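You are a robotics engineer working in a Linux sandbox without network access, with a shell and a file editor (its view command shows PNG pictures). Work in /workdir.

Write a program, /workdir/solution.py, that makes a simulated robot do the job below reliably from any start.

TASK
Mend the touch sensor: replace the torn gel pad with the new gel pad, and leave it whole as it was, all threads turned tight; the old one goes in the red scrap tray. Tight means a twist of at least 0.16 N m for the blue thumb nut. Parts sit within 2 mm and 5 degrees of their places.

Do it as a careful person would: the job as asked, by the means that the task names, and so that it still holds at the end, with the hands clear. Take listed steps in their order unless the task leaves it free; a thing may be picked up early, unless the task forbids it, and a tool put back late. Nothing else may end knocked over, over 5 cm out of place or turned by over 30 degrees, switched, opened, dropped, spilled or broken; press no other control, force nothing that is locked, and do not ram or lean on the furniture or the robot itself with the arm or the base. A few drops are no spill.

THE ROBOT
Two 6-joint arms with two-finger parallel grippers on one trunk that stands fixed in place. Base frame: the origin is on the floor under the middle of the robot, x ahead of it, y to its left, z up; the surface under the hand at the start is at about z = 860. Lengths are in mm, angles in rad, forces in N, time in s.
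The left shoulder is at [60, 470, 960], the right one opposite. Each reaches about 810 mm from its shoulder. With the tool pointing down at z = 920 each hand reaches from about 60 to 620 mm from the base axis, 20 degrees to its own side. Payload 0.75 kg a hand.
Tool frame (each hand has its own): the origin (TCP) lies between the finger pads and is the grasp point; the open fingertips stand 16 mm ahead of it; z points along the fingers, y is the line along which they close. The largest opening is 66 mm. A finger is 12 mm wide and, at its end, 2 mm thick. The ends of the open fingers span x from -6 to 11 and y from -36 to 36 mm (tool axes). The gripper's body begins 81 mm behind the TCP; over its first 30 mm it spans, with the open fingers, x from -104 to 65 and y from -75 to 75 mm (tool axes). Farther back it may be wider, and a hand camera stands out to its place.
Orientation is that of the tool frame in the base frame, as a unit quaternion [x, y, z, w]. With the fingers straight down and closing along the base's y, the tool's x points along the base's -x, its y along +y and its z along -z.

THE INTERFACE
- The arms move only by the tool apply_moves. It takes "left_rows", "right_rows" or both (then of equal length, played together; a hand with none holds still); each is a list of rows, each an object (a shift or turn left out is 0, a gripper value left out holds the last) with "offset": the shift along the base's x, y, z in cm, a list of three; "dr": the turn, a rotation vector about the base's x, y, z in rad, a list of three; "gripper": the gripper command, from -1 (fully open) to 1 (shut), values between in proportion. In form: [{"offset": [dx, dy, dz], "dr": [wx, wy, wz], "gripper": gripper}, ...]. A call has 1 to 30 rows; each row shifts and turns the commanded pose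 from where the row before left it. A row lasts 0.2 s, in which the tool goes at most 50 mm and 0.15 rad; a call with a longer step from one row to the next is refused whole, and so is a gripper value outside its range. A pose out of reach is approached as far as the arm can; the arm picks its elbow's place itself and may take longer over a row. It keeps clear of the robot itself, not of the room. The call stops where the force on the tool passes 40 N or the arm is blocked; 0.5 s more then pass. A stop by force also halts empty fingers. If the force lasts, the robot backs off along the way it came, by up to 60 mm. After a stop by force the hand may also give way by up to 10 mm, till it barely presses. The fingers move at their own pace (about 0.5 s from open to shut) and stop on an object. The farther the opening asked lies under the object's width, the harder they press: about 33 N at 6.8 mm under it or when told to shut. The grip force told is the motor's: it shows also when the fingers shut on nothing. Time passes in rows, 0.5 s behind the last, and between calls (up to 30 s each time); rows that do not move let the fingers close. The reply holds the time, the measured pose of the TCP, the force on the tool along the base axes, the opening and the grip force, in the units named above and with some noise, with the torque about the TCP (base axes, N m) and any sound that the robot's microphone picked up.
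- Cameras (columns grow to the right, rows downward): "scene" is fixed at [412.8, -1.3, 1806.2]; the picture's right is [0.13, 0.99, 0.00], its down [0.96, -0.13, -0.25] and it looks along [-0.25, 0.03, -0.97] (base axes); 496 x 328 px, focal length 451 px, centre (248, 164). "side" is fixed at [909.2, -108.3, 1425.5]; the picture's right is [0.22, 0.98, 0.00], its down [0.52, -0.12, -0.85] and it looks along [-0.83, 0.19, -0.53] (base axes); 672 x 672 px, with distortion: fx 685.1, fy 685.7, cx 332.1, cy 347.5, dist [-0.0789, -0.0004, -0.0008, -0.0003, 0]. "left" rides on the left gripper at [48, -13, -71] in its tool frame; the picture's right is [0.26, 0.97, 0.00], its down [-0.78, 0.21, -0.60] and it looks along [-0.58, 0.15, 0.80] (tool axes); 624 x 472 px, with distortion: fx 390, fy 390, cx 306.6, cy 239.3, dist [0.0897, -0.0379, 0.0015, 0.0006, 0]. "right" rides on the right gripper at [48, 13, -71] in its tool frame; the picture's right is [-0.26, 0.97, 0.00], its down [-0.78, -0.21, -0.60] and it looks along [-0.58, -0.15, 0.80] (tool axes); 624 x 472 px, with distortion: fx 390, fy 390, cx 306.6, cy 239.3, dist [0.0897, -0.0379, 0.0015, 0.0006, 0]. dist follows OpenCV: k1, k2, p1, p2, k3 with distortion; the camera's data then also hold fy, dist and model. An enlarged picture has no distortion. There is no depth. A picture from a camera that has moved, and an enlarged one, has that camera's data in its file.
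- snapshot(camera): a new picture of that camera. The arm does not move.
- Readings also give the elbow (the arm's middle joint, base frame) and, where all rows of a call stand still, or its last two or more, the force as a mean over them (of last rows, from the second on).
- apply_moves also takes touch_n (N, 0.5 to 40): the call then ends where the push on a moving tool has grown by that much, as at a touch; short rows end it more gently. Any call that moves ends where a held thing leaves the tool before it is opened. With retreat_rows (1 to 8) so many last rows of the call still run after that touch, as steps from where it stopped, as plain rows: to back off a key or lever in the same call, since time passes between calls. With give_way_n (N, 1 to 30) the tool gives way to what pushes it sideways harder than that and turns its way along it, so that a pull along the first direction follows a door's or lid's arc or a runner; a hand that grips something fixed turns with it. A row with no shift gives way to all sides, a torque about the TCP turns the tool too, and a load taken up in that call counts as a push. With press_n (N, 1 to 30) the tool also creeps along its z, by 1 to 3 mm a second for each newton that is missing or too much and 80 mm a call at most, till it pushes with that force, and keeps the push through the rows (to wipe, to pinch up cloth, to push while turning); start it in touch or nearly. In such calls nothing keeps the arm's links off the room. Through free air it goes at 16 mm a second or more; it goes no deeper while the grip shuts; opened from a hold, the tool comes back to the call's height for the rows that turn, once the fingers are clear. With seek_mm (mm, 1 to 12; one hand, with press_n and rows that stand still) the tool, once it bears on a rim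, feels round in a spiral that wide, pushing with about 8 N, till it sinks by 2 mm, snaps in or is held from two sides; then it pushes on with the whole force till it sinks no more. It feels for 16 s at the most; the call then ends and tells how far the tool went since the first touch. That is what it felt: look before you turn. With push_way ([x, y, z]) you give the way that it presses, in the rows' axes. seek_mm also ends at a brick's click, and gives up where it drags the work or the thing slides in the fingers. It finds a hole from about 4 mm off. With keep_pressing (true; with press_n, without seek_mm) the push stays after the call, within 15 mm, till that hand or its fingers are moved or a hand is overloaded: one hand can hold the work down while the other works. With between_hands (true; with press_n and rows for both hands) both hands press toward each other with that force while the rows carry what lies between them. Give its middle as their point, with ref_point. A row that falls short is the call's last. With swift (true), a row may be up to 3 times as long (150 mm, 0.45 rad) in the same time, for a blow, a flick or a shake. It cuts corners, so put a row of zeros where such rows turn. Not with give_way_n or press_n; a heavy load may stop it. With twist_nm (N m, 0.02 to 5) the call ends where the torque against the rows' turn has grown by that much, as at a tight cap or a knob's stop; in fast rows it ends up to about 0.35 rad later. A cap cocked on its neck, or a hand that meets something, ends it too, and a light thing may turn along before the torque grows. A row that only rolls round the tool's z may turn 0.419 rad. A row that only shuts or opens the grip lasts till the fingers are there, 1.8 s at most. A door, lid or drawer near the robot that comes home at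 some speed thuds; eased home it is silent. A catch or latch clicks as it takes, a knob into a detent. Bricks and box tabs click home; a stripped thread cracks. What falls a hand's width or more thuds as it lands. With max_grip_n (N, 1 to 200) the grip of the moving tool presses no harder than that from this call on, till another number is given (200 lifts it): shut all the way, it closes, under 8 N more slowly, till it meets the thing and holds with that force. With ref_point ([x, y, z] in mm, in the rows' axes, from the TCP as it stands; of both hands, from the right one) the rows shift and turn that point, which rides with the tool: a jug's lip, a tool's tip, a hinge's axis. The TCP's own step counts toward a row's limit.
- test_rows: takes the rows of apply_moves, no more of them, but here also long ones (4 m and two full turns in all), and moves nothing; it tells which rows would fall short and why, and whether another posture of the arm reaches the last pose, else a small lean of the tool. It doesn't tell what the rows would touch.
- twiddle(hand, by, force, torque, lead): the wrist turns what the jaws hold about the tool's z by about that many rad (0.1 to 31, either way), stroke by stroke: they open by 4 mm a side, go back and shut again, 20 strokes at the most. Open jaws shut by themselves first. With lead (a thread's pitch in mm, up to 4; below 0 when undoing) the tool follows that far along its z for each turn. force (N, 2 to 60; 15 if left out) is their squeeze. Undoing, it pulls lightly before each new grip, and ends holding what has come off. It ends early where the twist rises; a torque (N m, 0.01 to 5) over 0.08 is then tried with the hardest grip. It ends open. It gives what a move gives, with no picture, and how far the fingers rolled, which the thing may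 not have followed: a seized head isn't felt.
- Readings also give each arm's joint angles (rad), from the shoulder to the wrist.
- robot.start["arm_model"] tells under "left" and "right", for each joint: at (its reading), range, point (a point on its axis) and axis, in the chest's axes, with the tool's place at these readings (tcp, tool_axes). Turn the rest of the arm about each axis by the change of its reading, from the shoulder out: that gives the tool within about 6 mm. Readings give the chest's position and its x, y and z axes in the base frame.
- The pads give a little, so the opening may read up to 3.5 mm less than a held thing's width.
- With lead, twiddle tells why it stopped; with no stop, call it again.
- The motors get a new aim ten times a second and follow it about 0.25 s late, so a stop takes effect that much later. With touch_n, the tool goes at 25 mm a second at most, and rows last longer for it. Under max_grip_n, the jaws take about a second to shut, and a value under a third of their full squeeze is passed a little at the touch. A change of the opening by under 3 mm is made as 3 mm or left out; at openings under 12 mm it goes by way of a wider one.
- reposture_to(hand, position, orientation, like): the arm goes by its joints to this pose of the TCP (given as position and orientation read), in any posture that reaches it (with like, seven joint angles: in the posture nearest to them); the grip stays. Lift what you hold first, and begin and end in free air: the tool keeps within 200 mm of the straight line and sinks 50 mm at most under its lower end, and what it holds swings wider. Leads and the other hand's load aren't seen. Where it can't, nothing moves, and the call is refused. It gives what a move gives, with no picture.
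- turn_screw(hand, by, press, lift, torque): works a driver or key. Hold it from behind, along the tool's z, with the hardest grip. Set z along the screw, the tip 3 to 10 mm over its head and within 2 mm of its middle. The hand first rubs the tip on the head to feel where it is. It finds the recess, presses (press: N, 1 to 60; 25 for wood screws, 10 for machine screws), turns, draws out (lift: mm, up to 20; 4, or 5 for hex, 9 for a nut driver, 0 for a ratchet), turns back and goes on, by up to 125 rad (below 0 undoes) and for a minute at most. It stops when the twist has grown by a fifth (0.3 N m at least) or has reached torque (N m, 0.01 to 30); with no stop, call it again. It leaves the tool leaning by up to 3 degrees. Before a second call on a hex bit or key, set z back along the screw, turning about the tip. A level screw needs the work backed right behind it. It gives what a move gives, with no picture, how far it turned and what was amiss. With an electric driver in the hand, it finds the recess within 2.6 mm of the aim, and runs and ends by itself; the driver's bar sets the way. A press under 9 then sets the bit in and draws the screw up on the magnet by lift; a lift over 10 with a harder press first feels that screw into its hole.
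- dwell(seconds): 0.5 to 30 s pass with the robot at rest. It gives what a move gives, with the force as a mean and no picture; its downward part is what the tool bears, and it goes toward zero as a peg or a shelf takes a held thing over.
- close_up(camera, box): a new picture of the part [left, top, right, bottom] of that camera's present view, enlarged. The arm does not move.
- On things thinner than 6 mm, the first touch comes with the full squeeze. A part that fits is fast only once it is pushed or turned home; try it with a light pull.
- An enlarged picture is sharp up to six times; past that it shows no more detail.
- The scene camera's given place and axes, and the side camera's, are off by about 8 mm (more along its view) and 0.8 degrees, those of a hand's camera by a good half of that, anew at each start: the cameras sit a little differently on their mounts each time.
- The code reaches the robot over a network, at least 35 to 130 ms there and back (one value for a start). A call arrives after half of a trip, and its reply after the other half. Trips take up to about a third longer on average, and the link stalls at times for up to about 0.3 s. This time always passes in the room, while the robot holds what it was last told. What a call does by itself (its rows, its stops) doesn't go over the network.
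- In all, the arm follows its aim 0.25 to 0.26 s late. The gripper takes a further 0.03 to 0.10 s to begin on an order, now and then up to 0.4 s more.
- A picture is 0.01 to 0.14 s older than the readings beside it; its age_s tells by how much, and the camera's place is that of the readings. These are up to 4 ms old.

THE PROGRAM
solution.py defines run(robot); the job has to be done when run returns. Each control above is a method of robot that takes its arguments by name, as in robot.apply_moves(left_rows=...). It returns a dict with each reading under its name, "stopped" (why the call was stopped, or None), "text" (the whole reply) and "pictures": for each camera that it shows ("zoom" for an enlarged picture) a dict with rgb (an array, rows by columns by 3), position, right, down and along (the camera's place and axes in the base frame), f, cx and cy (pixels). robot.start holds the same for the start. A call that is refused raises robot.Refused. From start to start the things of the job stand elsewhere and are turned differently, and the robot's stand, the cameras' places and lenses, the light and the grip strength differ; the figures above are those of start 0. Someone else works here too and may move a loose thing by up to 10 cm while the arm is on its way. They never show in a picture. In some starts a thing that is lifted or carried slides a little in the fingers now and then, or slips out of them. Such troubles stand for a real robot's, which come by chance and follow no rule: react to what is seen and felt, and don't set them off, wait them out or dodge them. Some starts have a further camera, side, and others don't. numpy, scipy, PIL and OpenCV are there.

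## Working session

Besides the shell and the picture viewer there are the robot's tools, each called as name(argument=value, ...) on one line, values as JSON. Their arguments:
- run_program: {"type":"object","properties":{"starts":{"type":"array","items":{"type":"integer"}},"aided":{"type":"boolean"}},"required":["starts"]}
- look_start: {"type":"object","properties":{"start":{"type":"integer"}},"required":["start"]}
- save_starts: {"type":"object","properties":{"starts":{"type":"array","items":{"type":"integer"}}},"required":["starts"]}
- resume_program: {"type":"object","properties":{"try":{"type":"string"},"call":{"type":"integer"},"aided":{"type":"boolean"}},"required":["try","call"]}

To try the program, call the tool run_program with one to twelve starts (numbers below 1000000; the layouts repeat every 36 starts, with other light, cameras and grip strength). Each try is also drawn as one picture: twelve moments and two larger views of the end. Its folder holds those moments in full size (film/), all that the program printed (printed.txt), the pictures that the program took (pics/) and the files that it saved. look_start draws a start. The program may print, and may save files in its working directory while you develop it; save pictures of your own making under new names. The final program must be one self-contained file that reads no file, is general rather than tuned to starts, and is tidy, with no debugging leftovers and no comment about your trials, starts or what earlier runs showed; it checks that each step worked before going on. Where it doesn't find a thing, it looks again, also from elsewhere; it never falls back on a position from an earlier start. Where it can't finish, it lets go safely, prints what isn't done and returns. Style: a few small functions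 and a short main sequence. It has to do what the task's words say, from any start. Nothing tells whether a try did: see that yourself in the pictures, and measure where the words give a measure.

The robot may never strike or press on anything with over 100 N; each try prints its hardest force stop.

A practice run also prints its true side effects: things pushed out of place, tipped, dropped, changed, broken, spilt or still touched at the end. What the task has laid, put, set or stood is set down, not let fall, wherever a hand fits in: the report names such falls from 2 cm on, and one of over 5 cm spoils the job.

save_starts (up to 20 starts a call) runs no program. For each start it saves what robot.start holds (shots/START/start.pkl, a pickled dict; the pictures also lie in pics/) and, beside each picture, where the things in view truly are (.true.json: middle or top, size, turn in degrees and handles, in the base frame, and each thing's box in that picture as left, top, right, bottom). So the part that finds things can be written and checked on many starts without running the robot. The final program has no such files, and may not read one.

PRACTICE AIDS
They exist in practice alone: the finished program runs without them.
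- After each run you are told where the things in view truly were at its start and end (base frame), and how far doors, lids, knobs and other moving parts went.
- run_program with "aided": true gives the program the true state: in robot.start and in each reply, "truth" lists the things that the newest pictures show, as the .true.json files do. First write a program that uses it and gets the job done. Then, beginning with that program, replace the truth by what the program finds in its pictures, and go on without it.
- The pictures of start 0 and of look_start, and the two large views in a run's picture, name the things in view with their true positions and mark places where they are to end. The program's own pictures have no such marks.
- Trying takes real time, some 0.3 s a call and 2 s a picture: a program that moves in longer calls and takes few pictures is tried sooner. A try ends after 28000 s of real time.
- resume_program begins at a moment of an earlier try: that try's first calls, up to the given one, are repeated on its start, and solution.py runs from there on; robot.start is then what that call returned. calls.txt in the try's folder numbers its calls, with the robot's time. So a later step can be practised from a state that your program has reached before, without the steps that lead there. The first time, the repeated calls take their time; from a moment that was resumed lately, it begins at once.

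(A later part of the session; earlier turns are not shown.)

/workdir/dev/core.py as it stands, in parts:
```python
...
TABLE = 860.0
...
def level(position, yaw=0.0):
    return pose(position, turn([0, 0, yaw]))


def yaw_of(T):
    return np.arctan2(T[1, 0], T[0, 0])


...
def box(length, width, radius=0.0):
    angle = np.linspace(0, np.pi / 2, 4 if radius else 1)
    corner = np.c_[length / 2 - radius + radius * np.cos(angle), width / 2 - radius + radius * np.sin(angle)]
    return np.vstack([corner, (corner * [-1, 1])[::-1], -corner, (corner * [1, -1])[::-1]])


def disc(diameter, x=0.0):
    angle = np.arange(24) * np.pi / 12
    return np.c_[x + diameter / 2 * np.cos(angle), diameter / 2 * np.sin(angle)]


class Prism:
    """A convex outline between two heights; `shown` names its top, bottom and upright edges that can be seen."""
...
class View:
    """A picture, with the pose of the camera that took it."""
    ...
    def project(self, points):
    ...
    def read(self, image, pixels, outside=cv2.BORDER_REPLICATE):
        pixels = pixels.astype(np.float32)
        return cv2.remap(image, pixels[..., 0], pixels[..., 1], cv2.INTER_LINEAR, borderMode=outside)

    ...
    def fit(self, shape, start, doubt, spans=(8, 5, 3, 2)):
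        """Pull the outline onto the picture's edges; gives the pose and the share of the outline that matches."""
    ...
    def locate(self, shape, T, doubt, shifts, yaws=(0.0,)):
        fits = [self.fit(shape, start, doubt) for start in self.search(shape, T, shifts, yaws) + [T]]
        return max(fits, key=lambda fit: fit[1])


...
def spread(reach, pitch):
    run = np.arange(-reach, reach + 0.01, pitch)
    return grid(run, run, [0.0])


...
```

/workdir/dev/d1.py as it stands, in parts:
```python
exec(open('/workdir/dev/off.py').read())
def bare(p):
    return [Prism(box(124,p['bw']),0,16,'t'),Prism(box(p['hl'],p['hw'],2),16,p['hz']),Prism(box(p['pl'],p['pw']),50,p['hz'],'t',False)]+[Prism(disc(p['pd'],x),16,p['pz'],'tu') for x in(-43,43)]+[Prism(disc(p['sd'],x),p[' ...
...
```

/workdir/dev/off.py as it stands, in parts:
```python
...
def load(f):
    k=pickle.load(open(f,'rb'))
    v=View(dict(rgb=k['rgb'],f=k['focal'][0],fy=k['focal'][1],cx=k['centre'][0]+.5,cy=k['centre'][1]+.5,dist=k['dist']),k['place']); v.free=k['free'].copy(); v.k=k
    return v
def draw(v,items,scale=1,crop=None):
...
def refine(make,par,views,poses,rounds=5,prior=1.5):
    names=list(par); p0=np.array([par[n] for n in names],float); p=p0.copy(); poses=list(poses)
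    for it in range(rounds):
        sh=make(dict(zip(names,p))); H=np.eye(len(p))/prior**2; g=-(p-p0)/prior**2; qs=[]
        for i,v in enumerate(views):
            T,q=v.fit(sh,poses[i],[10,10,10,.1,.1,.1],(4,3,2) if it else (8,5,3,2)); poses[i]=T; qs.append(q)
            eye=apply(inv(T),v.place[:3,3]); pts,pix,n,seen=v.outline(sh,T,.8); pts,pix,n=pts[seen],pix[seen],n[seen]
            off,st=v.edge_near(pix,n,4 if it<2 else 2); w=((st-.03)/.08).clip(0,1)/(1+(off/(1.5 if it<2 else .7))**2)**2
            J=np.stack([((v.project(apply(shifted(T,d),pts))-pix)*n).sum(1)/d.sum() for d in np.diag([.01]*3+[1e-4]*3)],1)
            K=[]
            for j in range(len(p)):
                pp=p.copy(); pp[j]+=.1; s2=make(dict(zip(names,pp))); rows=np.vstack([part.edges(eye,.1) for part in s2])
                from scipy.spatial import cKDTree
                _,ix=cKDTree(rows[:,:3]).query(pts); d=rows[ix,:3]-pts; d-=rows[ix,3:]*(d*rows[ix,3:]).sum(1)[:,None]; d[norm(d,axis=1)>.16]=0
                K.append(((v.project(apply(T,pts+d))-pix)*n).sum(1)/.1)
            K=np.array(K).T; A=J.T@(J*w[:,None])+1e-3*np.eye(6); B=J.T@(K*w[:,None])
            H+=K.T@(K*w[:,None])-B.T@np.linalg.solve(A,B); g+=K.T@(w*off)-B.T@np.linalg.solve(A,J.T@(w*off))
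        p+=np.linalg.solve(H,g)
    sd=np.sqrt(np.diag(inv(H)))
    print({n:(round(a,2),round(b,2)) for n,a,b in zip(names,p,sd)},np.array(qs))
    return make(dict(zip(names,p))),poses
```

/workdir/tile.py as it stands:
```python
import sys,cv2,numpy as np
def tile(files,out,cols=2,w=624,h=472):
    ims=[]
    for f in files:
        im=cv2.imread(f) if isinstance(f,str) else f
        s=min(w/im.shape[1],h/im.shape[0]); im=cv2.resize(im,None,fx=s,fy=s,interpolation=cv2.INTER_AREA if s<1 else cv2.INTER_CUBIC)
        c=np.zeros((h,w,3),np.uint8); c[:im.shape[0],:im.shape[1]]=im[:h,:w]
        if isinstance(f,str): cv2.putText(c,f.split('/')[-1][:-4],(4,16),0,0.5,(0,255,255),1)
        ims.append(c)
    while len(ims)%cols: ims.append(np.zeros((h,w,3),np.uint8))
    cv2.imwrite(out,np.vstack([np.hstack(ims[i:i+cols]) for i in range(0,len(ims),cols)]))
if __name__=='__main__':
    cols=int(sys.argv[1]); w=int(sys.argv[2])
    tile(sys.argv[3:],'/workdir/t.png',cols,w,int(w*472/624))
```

View /workdir/t.png

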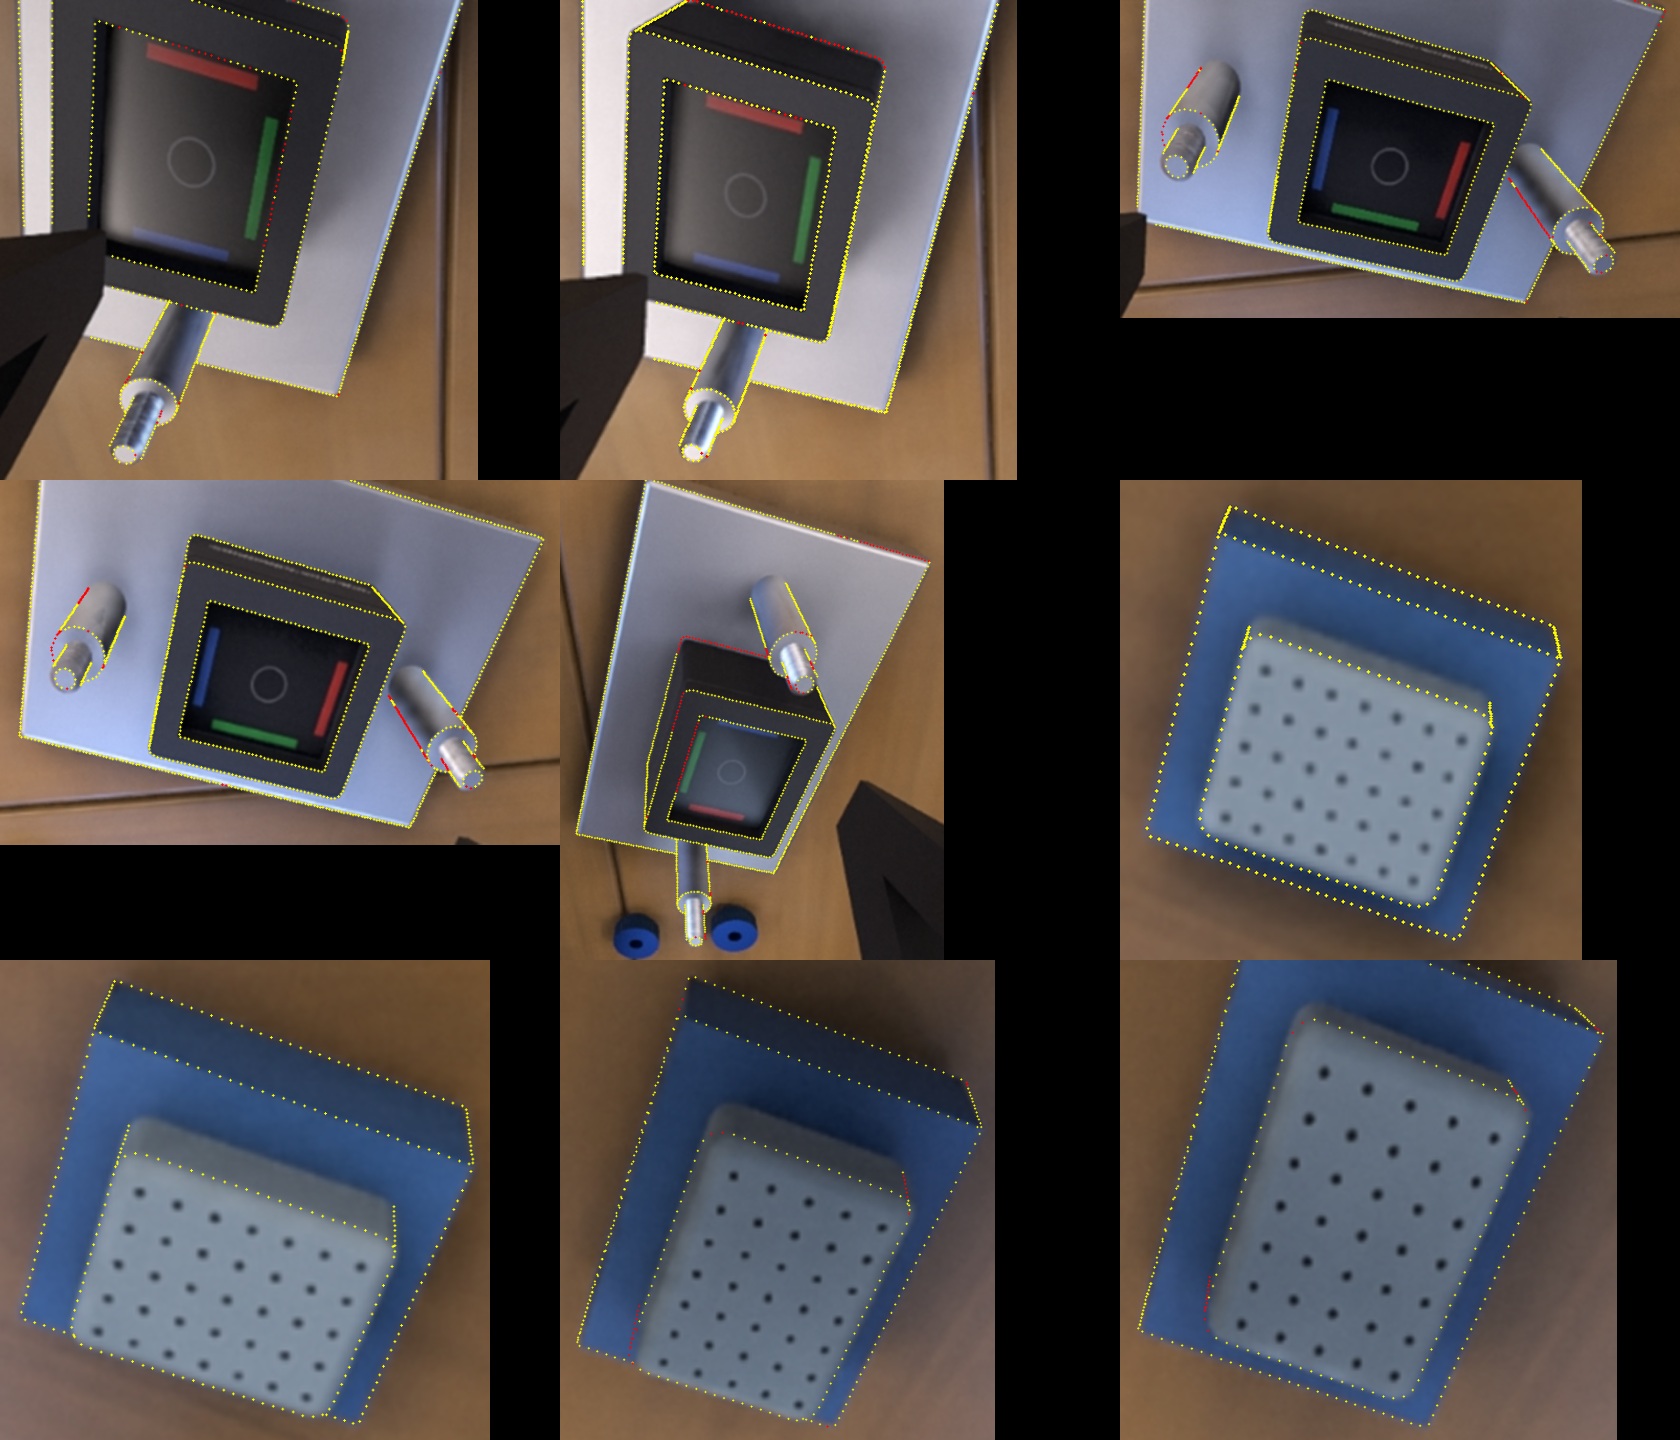

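```bash
cd /workdir; python3 - <<'E'
s=open('dev/off.py').read()
s=s.replace("sh=make(dict(zip(names,p))); H=","H=").replace("T,q=v.fit(sh,","sh=make(dict(zip(names,p)),v); T,q=v.fit(sh,").replace("s2=make(dict(zip(names,pp)))","s2=make(dict(zip(names,pp)),v)").replace("return make(dict(zip(names,p))),poses","return dict(zip(names,p)),poses").replace("print({n:(round(a,2),round(b,2)) for n,a,b in zip(names,p,sd)},np.array(qs))","print(' '.join(f'{n}={a:.2f}({b:.2f})' for n,a,b in zip(names,p,sd)),np.array(qs))")
open('dev/off.py','w').write(s)
E
cat > dev/d2.py <<'E'
exec(open('/workdir/dev/off.py').read())
def make(p,v):
    st=v.st
    s=[Prism(box(p['bl'],p['bw']),0,p['bz'],'t'),Prism(box(p['hl'],p['hw'],2),p['hb'],p['hz'])]
    for x in(-43,43):
        s+=[Prism(disc(p['pd'],x),p['bz'],p['pz'],'tu')]
        if st!='whole': s+=[Prism(disc(5.9,x),p['pz'],80,'u'),Prism(disc(p['td'],x),80,81,'t')]
        else: s+=[Prism(disc(p['nd'],x),p['nb'],p['nt']),Prism(disc(p['nh'],x),74,p['nt'],'t',False)]
    if st=='bare': s+=[Prism(box(p['pl'],p['pw']),50,p['hz'],'t',False)]
    if st=='open': s+=[Prism(box(p['cl'],p['cw']),p['hz'],p['cz'],'tu'),Prism(box(p['gl'],p['gw'],2),p['cz'],p['gz'],'tu')]
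    if st in('whole','bezel'): s+=[Prism(box(p['zl'],p['zw'],12),p['zb'],p['zt']),Prism(box(p['wl'],p['ww']),66,p['zt'],'t',False)]
    if st=='loose':
        s=[Prism(box(p['zl'],p['zw'],12),p['zb'],p['zt']),Prism(box(p['wl'],p['ww']),66,p['zt'],'t',False)]+[Prism(disc(p['zh'],x),66,p['zt'],'t',False) for x in(-43,43)]
    return s
par=dict(bl=124,bw=84,bz=17,hl=50,hw=44,hb=17,hz=56,pl=37,pw=31,pd=11,pz=65,td=4,nd=21.8,nb=78.3,nt=87,nh=6.5,cl=36,cw=30,cz=66,gl=25.6,gw=20,gz=75.7,zl=110,zw=44,zb=66.5,zt=74,wl=26.4,ww=21.4,zh=7.4)
R='/workdir/runs/'; vs=[]; ps=[]
def add(pat,st,T=None):
    for f in sorted(glob.glob(R+pat)):
        v=load(f); v.st=st; T0=v.k['T'] if T is None else T
        P,q=v.locate(make(par,v),T0,[10,10,10,.05,.05,.1],spread(9,1.5),np.radians([-3,0,3])); v.f=f
        if q>.6: vs.append(v); ps.append(P)
        else: print('bad',f,q)
add('013_start0/*bare.pkl','bare',level([305,84,858],np.radians(-112)))
add('013_start0/00[12]*.pkl','open'); add('012_start0/*open_sensor.pkl','open'); add('012_start0/00[56]_look.pkl','bezel')
add('011_start0/00[123]_look.pkl','whole'); add('009_start0/00[123]_look.pkl','whole')
add('012_start0/011*.pkl','loose',level([309,303,858-66],np.radians(-111)))
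add('012_start0/009*.pkl','loose',level([327,62,858+30],np.radians(-112)))
p,ps=refine(make,par,vs,ps,6)
for v,T in zip(vs,ps): print(v.f[-28:],T[:3,3],np.degrees([yaw_of(T),*T[:2,2]]))
tile([draw(v,[(make(p,v),T)],2,1) for v,T in zip(vs,ps)][5:],'/workdir/t.png',4,420,400)
E
time python3 dev/d2.py
```

```text
bl=123.34(0.08) bw=83.31(0.06) bz=17.90(0.11) hl=49.71(0.03) hw=43.73(0.02) hb=20.27(0.14) hz=55.62(0.06) pl=37.00(0.05) pw=31.14(0.05) pd=11.05(0.02) pz=64.59(0.07) td=3.87(0.05) nd=21.79(0.03) nb=78.33(0.10) nt=86.94(0.08) nh=6.41(0.05) cl=36.24(0.05) cw=30.27(0.03) cz=65.67(0.07) gl=25.37(0.06) gw=19.63(0.05) gz=75.37(0.08) zl=109.77(0.05) zw=43.78(0.02) zb=65.66(0.10) zt=73.41(0.07) wl=26.26(0.07) ww=21.20(0.04) zh=7.38(0.07) [0.93 0.97 0.92 0.91 0.92 0.89 0.86 0.88 0.86 0.93 0.93 0.8  0.91 0.96 0.96 0.89 0.96 0.96 0.87 0.91 0.79]
runs/013_start0/007_bare.pkl [306.48  84.98 858.2 ] [-112.33   -1.45   -0.13]
runs/013_start0/008_bare.pkl [306.55  85.48 858.14] [-112.02   -1.5    -0.25]
runs/013_start0/009_bare.pkl [305.48  83.16 858.9 ] [-112.33   -0.7     0.18]
runs/013_start0/010_bare.pkl [305.92  82.67 858.52] [-112.12   -0.68    0.32]
runs/013_start0/011_bare.pkl [306.96  81.97 859.24] [-111.83   -1.09    0.7 ]
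013_start0/001_pad_above.pkl [327.96  59.66 858.64] [-112.73   -1.16    0.2 ]
13_start0/002_pad_around.pkl [327.27  60.03 858.37] [-113.14   -1.      0.24]
2_start0/013_open_sensor.pkl [327.1   59.63 858.83] [-112.62   -0.68    0.15]
2_start0/014_open_sensor.pkl [327.42  60.56 858.62] [-112.49   -0.77   -0.01]
2_start0/015_open_sensor.pkl [327.68  58.7  858.95] [-112.75   -0.94    0.56]
2_start0/016_open_sensor.pkl [328.63  59.5  858.41] [-112.42   -1.12    0.3 ]
runs/012_start0/005_look.pkl [325.5   58.09 858.85] [-112.73    1.38    1.09]
runs/012_start0/006_look.pkl [329.09  59.97 858.23] [-112.84   -0.66    0.61]
runs/011_start0/001_look.pkl [334.91  64.91 857.61] [-113.88   -2.91   -2.4 ]
runs/011_start0/002_look.pkl [326.95  56.4  858.07] [-114.07   -0.1     0.7 ]
runs/011_start0/003_look.pkl [324.49  59.05 858.36] [-114.65   -0.11    0.14]
runs/009_start0/001_look.pkl [334.91  64.91 857.61] [-113.88   -2.91   -2.4 ]
runs/009_start0/002_look.pkl [326.89  56.54 858.07] [-114.11   -0.15    0.61]
runs/009_start0/003_look.pkl [324.33  59.17 858.36] [-114.56   -0.09    0.18]
2_start0/011_bezel_table.pkl [307.5  303.7  792.74] [-112.8     1.49   -0.08]
12_start0/009_bezel_held.pkl [326.54  61.79 888.12] [-113.08   -0.2    -0.44]
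real	0m23.544s
user	0m29.920s
sys	0m0.196s
```

View /workdir/t.png

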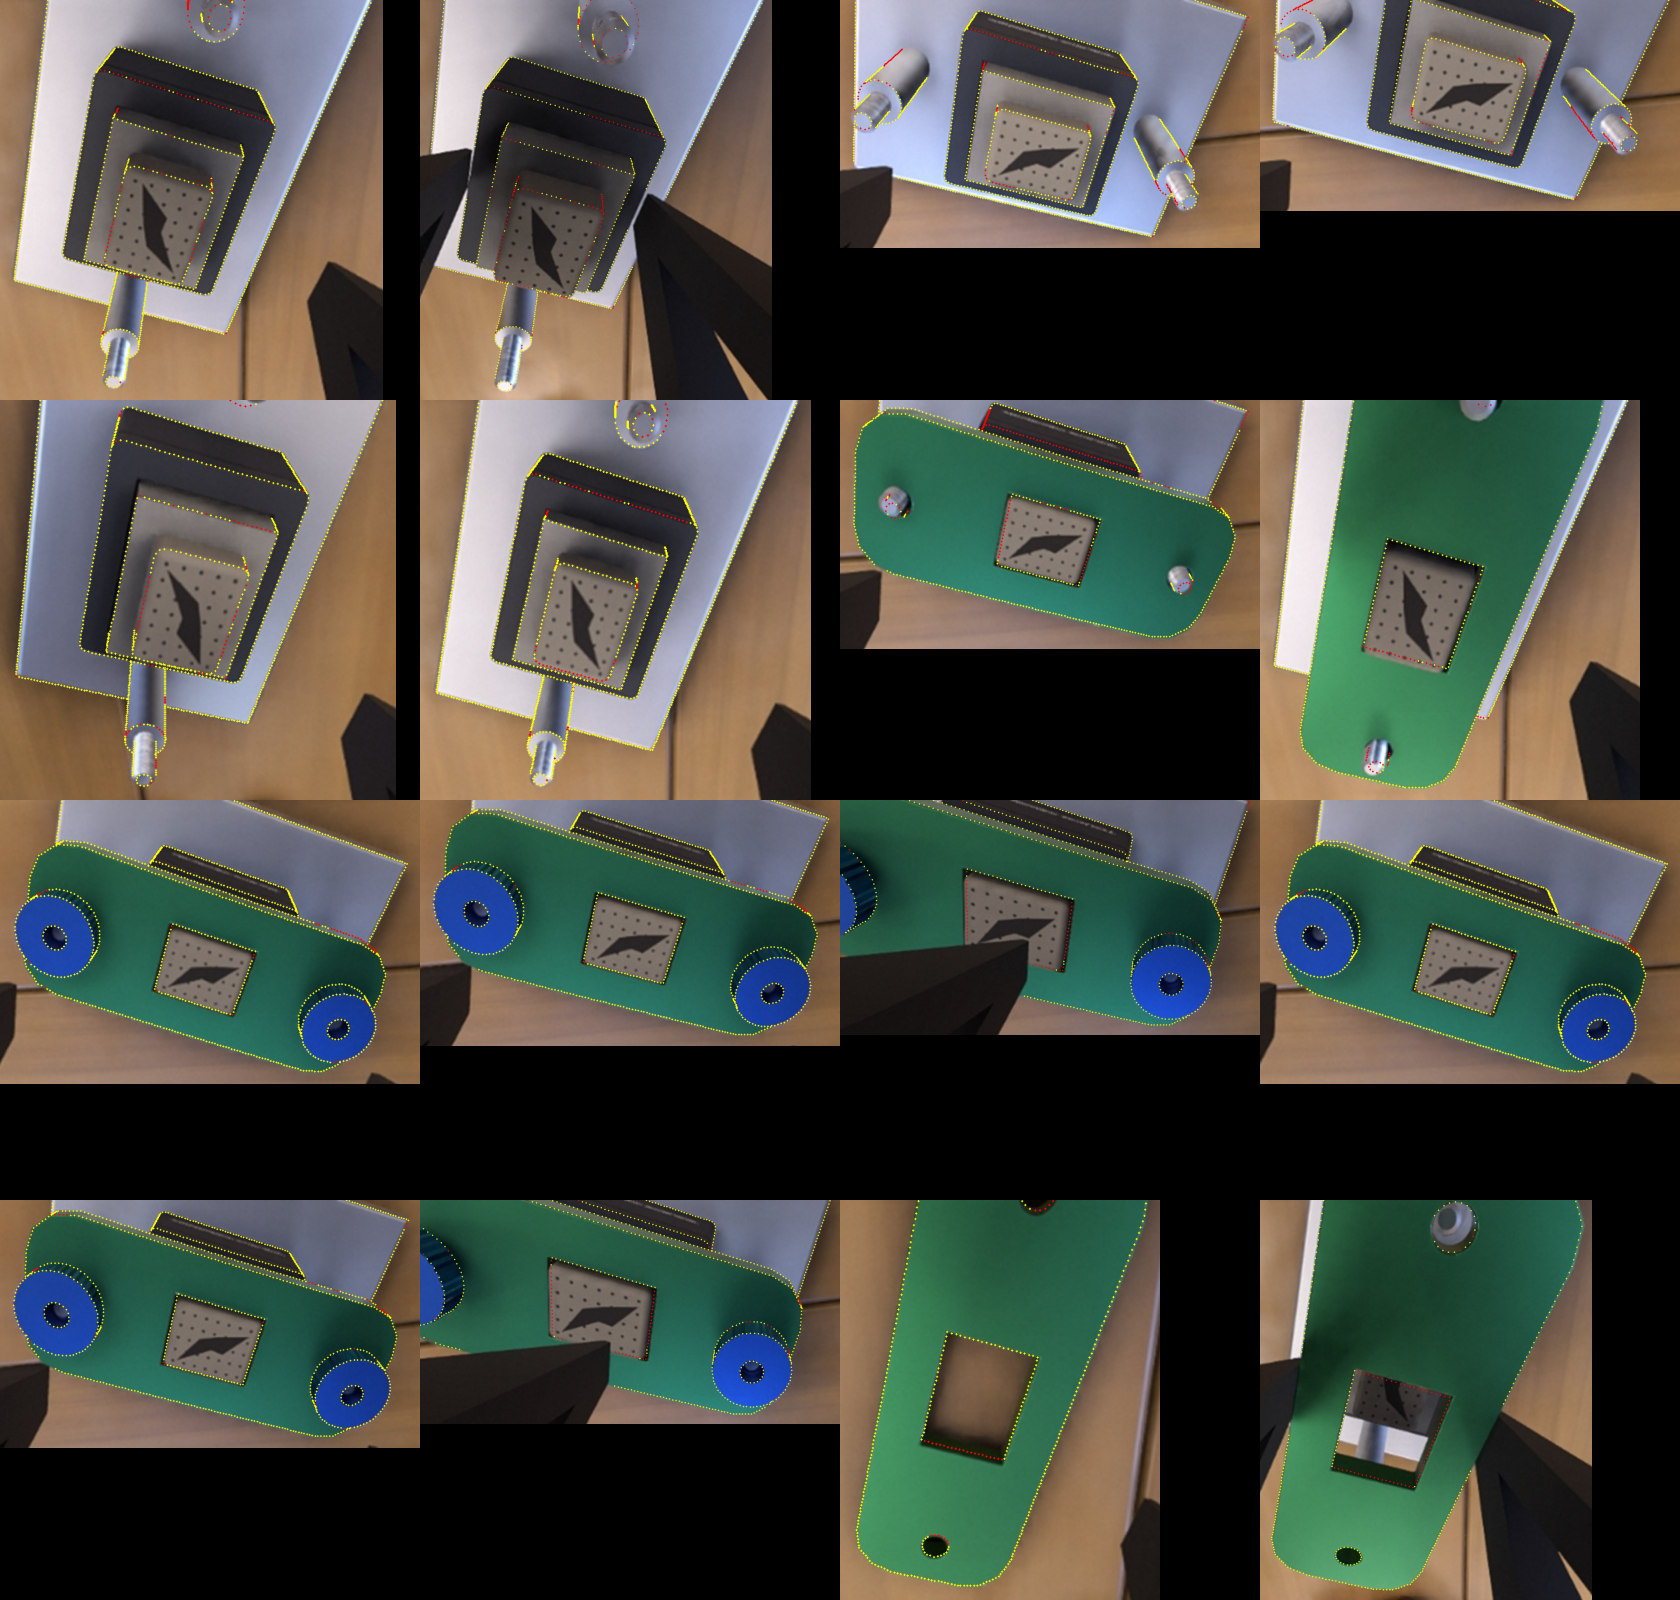

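```bash
cd /workdir; python3 - <<'E'
import pickle,cv2
from tile import tile
ims=[]
for i in range(0,36,2):
    im=pickle.load(open(f'shots/{i}/start.pkl','rb'))['pictures']['scene']['rgb'][:,:,::-1].copy(); cv2.putText(im,str(i),(4,20),0,.7,(0,255,255),2); ims.append(im)
tile(ims,'t.png',4,460,304)
E
```

```text
(no output)
```

View /workdir/t.png

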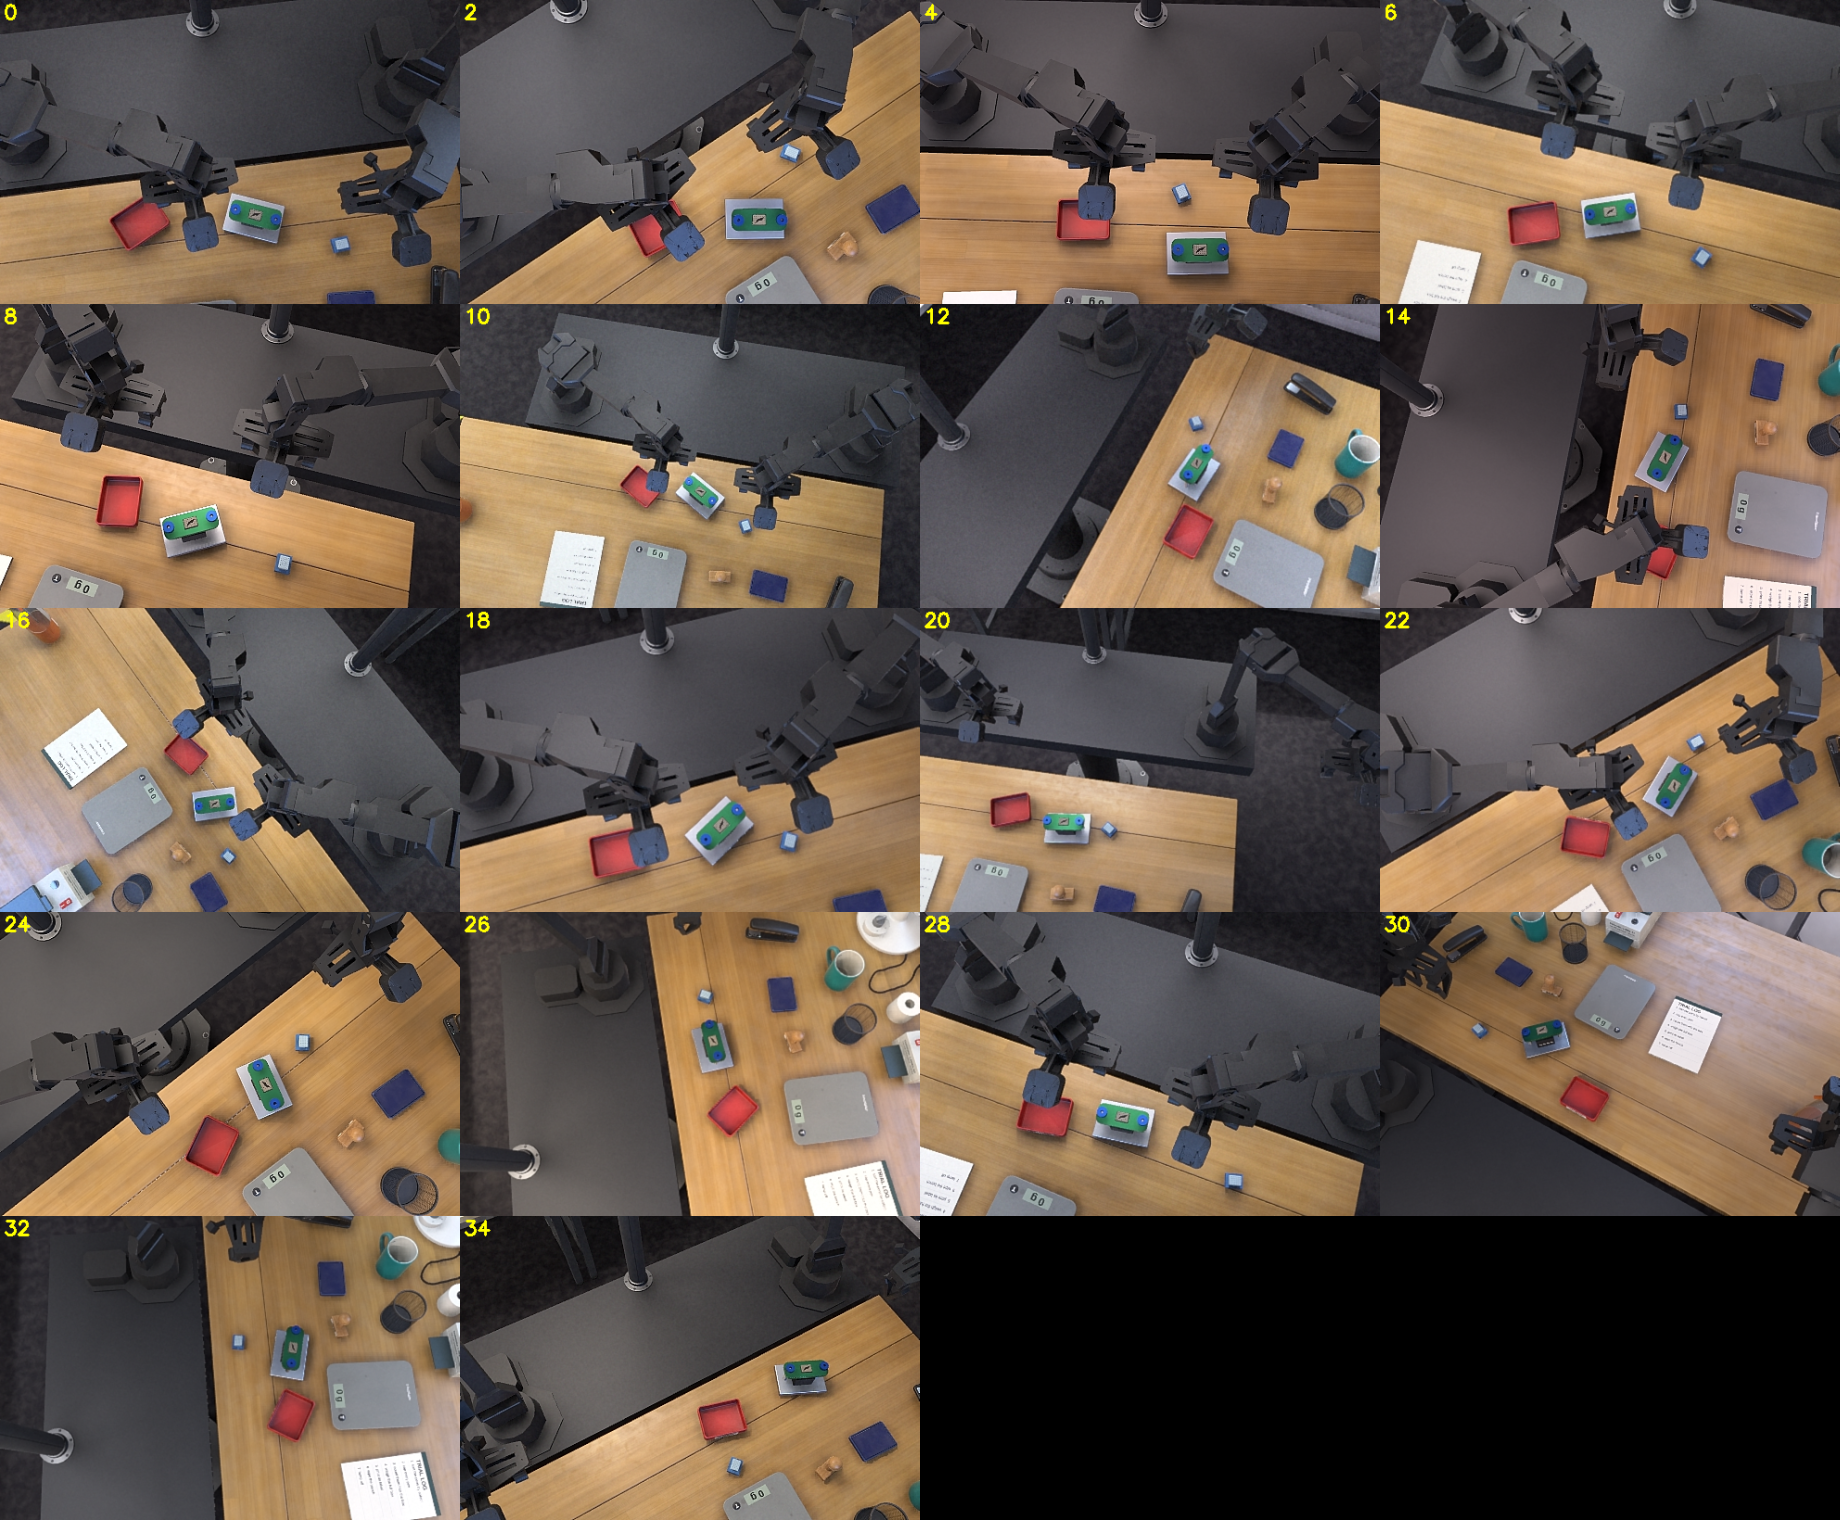

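```bash
cd /workdir; python3 - <<'E'
import pickle,json,glob,numpy as np
from scipy.spatial.transform import Rotation as R
np.set_printoptions(precision=2,suppress=True,linewidth=200)
for i in range(36):
    s=pickle.load(open(f'shots/{i}/start.pkl','rb')); o=f'{i:2d}'
    for h in('left','right'):
        r=R.from_quat(s[h+'_orientation']).as_matrix()@np.diag([-1,1,-1])
        o+=f" {np.round(s[h+'_position']).astype(int)} {np.round(np.degrees(R.from_matrix(r).as_rotvec()),1)} q1 {s[h+'_joint angles'][0]:.1f} q6 {s[h+'_joint angles'][6]:.1f} |"
    th={t['name']:t for f in glob.glob(f'shots/{i}/pics/*.true.json') for t in json.load(open(f))['things']}
    print(o,[th[n]['centre'][:2] for n in('spray bottle','mug') if n in th])
print(s['arm_model']['left']['range'], s['arm_model']['right']['range'])
E
```

```text
 0 [ 335  250 1083] [ 0.5  0.7 -0.1] q1 0.7 q6 0.7 | [ 281  -61 1082] [-0.8  0.5  0.3] q1 1.1 q6 1.1 | [[700.0, 280.0]]
 1 [ 367  329 1119] [0.3 0.6 0. ] q1 0.4 q6 0.4 | [ 288  -28 1082] [-0.8  0.3  0.3] q1 1.1 q6 1.1 | [[750.0, 330.0]]
 2 [ 304  181 1083] [ 0.7  0.7 -0.2] q1 0.9 q6 0.9 | [ 280  -67 1082] [-0.8  0.5  0.3] q1 1.1 q6 1.1 | []
 3 [ 339  245 1084] [ 0.5  0.6 -0.1] q1 0.7 q6 0.7 | [ 279  -74 1082] [-0.8  0.5  0.2] q1 1.1 q6 1.1 | []
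 4 [ 300  187 1083] [ 0.6  0.5 -0.2] q1 0.9 q6 0.9 | [ 284  -54 1082] [-0.9  0.5  0.2] q1 1.1 q6 1.1 | []
 5 [ 373  380 1110] [ 0.3  0.8 -0.1] q1 0.3 q6 0.3 | [ 301 -470 1157] [ 0.   0.6 -0.2] q1 0.0 q6 0.0 | [[593.0, -650.0]]
 6 [ 278   78 1083] [ 0.7  0.5 -0.3] q1 1.1 q6 1.1 | [ 258 -131 1129] [-0.7  0.3  0.1] q1 1.0 q6 1.0 | []
 7 [ 314  163 1083] [ 0.8  0.6 -0.1] q1 0.9 q6 0.9 | [ 272  -94 1083] [-0.7  0.3  0.2] q1 1.1 q6 1.1 | [[700.0, 280.0]]
 8 [ 280   73 1082] [ 0.8  0.5 -0.2] q1 1.1 q6 1.1 | [ 300 -187 1128] [-0.6  0.3  0.1] q1 0.9 q6 0.9 | []
 9 [ 349  371 1084] [ 0.2  0.8 -0.1] q1 0.3 q6 0.3 | [ 285  -44 1082] [-0.9  0.5  0.2] q1 1.1 q6 1.1 | [[700.0, 380.0]]
10 [ 316  160 1083] [ 0.7  0.5 -0.1] q1 0.9 q6 0.9 | [ 274  -93 1082] [-0.8  0.3  0.2] q1 1.1 q6 1.1 | [[700.0, 280.0]]
11 [ 299  189 1125] [ 0.5  0.5 -0.1] q1 0.9 q6 0.9 | [ 277  -80 1083] [-0.7  0.3  0.2] q1 1.1 q6 1.1 | []
12 [ 365  354 1120] [ 0.2  0.7 -0.1] q1 0.4 q6 0.4 | [ 301 -470 1157] [ 0.1  0.7 -0.1] q1 0.0 q6 0.0 | [[593.0, -600.0]]
13 [ 317  273 1084] [ 0.6  0.6 -0.1] q1 0.7 q6 0.7 | [ 286  -40 1082] [-0.9  0.5  0.2] q1 1.1 q6 1.1 | []
14 [ 279   75 1082] [ 0.9  0.5 -0.1] q1 1.1 q6 1.1 | [ 344 -237 1083] [-0.5  0.6  0.1] q1 0.7 q6 0.7 | []
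15 [ 336  248 1084] [ 0.3  0.7 -0.1] q1 0.7 q6 0.7 | [ 283  -56 1082] [-0.9  0.5  0.2] q1 1.1 q6 1.1 | [[700.0, 330.0]]
16 [ 307  174 1084] [ 0.5  0.6 -0.1] q1 0.9 q6 0.9 | [ 282  -57 1082] [-0.8  0.5  0.3] q1 1.1 q6 1.1 | []
17 [ 261  123 1083] [ 0.7  0.5 -0.2] q1 1.0 q6 1.0 | [ 280  -68 1111] [-0.7  0.3  0.3] q1 1.1 q6 1.1 | []
18 [ 270  101 1082] [ 0.7  0.5 -0.1] q1 1.1 q6 1.0 | [ 261 -124 1083] [-0.7  0.5  0.2] q1 1.0 q6 1.0 | []
19 [ 280  218 1138] [ 0.6  0.5 -0.1] q1 0.9 q6 0.9 | [ 300 -470 1157] [0.  0.7 0.1] q1 0.0 q6 -0.0 | [[543.0, -550.0]]
20 [ 289  752 1072] [-1.1  1.3  0.1] q1 -0.9 q6 -0.9 | [ 270 -102 1083] [-0.7  0.2  0.1] q1 1.1 q6 1.0 | []
21 [ 314  162 1083] [ 0.7  0.6 -0.2] q1 0.9 q6 0.9 | [ 282  -65 1082] [-0.9  0.3  0.3] q1 1.1 q6 1.1 | []
22 [ 345  235 1084] [ 0.5  0.6 -0.2] q1 0.7 q6 0.7 | [ 284  -52 1082] [-0.7  0.5  0.3] q1 1.1 q6 1.1 | [[700.0, 330.0]]
23 [ 322  268 1127] [ 0.5  0.5 -0.1] q1 0.7 q6 0.7 | [ 280  -67 1082] [-0.8  0.3  0.2] q1 1.1 q6 1.1 | []
24 [ 359  394 1084] [0.2 0.8 0. ] q1 0.2 q6 0.2 | [ 288  -18 1082] [-0.9  0.5  0.3] q1 1.1 q6 1.1 | []
25 [ 261  125 1083] [ 0.8  0.3 -0.1] q1 1.0 q6 1.0 | [ 264 -118 1083] [-0.7  0.3  0.2] q1 1.0 q6 1.0 | []
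26 [ 282  425 1170] [ 0.   0.6 -0.1] q1 0.2 q6 0.2 | [ 301 -470 1157] [0.  0.6 0.1] q1 0.0 q6 -0.0 | [[493.0, -600.0]]
27 [ 273   94 1082] [ 0.8  0.3 -0.2] q1 1.1 q6 1.1 | [ 314 -161 1083] [-0.7  0.6  0.2] q1 0.9 q6 0.9 | []
28 [ 262  123 1083] [ 0.7  0.3 -0.2] q1 1.0 q6 1.0 | [ 267 -111 1120] [-0.7  0.3  0.2] q1 1.0 q6 1.0 | []
29 [ 293  299 1153] [ 0.5  0.6 -0.1] q1 0.6 q6 0.6 | [ 286  -36 1082] [-0.8  0.5  0.3] q1 1.1 q6 1.1 | []
30 [ 265  324 1194] [ 0.2  0.5 -0.2] q1 0.6 q6 0.6 | [ 301 -469 1157] [0.1 0.6 0. ] q1 0.0 q6 0.0 | [[493.0, -550.0]]
31 [ 370  348 1084] [ 0.3  0.7 -0.1] q1 0.4 q6 0.4 | [ 301 -470 1157] [-0.1  0.7 -0.2] q1 -0.0 q6 0.0 | [[493.0, -600.0], [700.0, 380.0]]
32 [ 271  319 1191] [ 0.3  0.5 -0.1] q1 0.6 q6 0.6 | [ 301 -470 1157] [-0.1  0.7  0.1] q1 0.0 q6 -0.0 | [[493.0, -550.0]]
33 [ 313  337 1112] [ 0.3  0.7 -0.1] q1 0.5 q6 0.5 | [ 289  -16 1081] [-0.9  0.5  0.2] q1 1.1 q6 1.1 | []
34 [ 313  405 1154] [0.2 0.6 0. ] q1 0.3 q6 0.3 | [ 301 -470 1157] [ 0.1  0.6 -0.2] q1 0.0 q6 0.0 | [[493.0, -650.0]]
35 [ 336  365 1084] [ 0.3  0.8 -0.1] q1 0.4 q6 0.4 | [ 301 -471 1157] [-0.1  0.6  0. ] q1 -0.0 q6 -0.0 | [[493.0, -550.0], [700.0, 430.0]]
[[-3.05433, 3.05433], [-1.81514, 1.22173], [0.0, 0.0], [0.03491, 3.10669], [-3.05433, 3.05433], [-1.8326, 2.19911], [-3.05433, 3.05433]] [[-3.05433, 3.05433], [-1.81514, 1.22173], [0.0, 0.0], [0.03491, 3.10669], [-3.05433, 3.05433], [-1.8326, 2.19911], [-3.05433, 3.05433]]
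```

```bash
cd /workdir; cat > dev/c1.py <<'E'
exec(open('/workdir/dev/off.py').read())
import json
def things(i): 
    out=[]
    for f in glob.glob(f'/workdir/shots/{i}/pics/*.true.json'): out+=json.load(open(f))['things']
    return {t['name']:t for t in out}
if __name__=='__main__':
  rows={k:[] for k in('bezel','blue thumb nut','gel pad','scrap tray','mug','ink pad','wood')}; crops={k:[] for k in rows}
  for i in range(36):
    s=pickle.load(open(f'/workdir/shots/{i}/start.pkl','rb'))
    for cam in('scene','left','right'):
        im=s['pictures'][cam]['rgb']; hsv=cv2.cvtColor(cv2.GaussianBlur(im,(0,0),.7),cv2.COLOR_RGB2HSV).astype(int)
        for t in json.load(open(f'/workdir/shots/{i}/pics/000_{cam}.true.json'))['things']:
            if t['name'] in rows and 'box' in t:
                l,tp,r,b=t['box']; p=hsv[tp:b,l:r].reshape(-1,3)
                lo,hi={'bezel':(45,95),'blue thumb nut':(98,130),'gel pad':(90,130),'scrap tray':(-12,7),'mug':(70,100),'ink pad':(100,140)}[t['name']]
                h=np.where(p[:,0]>160,p[:,0]-180,p[:,0]); m=(h>=lo)&(h<=hi)&(p[:,1]>60)&(p[:,2]>45)
                if m.mean()>.12 and m.sum()>30: rows[t['name']].append([cam=='scene',np.median(h[m]),*np.median(p[m,1:],0)])
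        p=hsv.reshape(-1,3); m=(p[:,0]>7)&(p[:,0]<30)&(p[:,1]>70)
        if m.sum()>3000: rows['wood'].append([cam=='scene',*np.median(p[m],0)])
  for k,v in rows.items():
    v=np.array(v)
    for sc in(1,0):
        w=v[v[:,0]==sc][:,1:]
        if len(w): print(k,'scene' if sc else 'hand',len(w),'H',np.percentile(w[:,0],[0,50,100]),'S',np.percentile(w[:,1],[0,50,100]),'V',np.percentile(w[:,2],[0,50,100]))
E
python3 dev/c1.py
```

```text
bezel scene 36 H [70.  75.5 84. ] S [130.5 143.  160. ] V [ 66. 107. 164.]
bezel hand 22 H [51.5 84.  92. ] S [120.  162.5 176. ] V [ 68.  107.5 199. ]
blue thumb nut scene 72 H [106. 110. 111.] S [158. 191. 208.] V [ 97.  148.5 220. ]
blue thumb nut hand 42 H [103. 111. 112.] S [107. 208. 223.] V [ 65.   173.25 235.5 ]
gel pad scene 36 H [107. 109. 111.] S [ 73.   96.  126.5] V [112. 146. 181.]
gel pad hand 30 H [107. 108. 109.] S [ 97.5 132.5 147. ] V [ 86.   150.75 199.  ]
scrap tray scene 29 H [-3. -1.  1.] S [142. 153. 168.] V [146. 163. 193.]
scrap tray hand 25 H [-4. -2. -1.] S [158. 163. 175.] V [104. 146. 180.]
mug scene 6 H [82.5 88.5 93. ] S [ 77. 130. 166.] V [ 84.   98.5 105. ]
mug hand 9 H [90. 92. 93.] S [176. 184. 185.] V [ 91. 106. 120.]
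ink pad scene 29 H [112. 118. 121.] S [ 87.5 122.  135. ] V [ 72.  92. 120.]
ink pad hand 35 H [114. 118. 123.] S [ 76. 103. 135.] V [ 82.  99. 138.]
wood scene 36 H [14. 16. 17.] S [101. 117. 134.] V [141.  173.5 201. ]
wood hand 72 H [13. 16. 19.] S [ 96. 117. 137.] V [112. 160. 202.]/workdir/dev/c1.py:18: RuntimeWarning: Mean of empty slice.
  if m.mean()>.12 and m.sum()>30: rows[t['name']].append([cam=='scene',np.median(h[m]),*np.median(p[m,1:],0)])
numpy/_core/_methods.py:144: RuntimeWarning: invalid value encountered in scalar divide
  ret = ret.dtype.type(ret / rcount)
```

```bash
cd /workdir; cat > dev/c2.py <<'E'
exec(open('/workdir/dev/off.py').read())
ims=[]
for i in (0,2,10,12,14,16,20,22,26,30,32,34,5,19,31,35):
    s=pickle.load(open(f'/workdir/shots/{i}/start.pkl','rb')); v=View(s['pictures']['scene'])
    G=np.stack(np.meshgrid(np.arange(150,760,4.),np.arange(-450,750,4.),[TABLE],indexing='ij'),-1)[:,:,0]
    top=v.read(cv2.medianBlur(v.rgb,5),v.project(G),cv2.BORDER_CONSTANT)
    h,sa,va=np.moveaxis(cv2.cvtColor(top,cv2.COLOR_RGB2HSV).astype(int),2,0)
    wood=(h>=8)&(h<=25)&(sa>50)&(va>60)
    t=np.log(top[...,1].astype(np.float32)+15); rough=cv2.morphologyEx(t,cv2.MORPH_GRADIENT,np.ones((2,2)))>0.12
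    o=top[:,:,::-1].copy(); o[~wood]=o[~wood]//2+[100,0,0]; o[wood&rough]=(0,0,255); cv2.putText(o,str(i),(4,20),0,.7,(0,255,255),2); ims.append(o)
tile(ims,'/workdir/t.png',3,600,306)
E
python3 dev/c2.py
```

```text
(no output)
```

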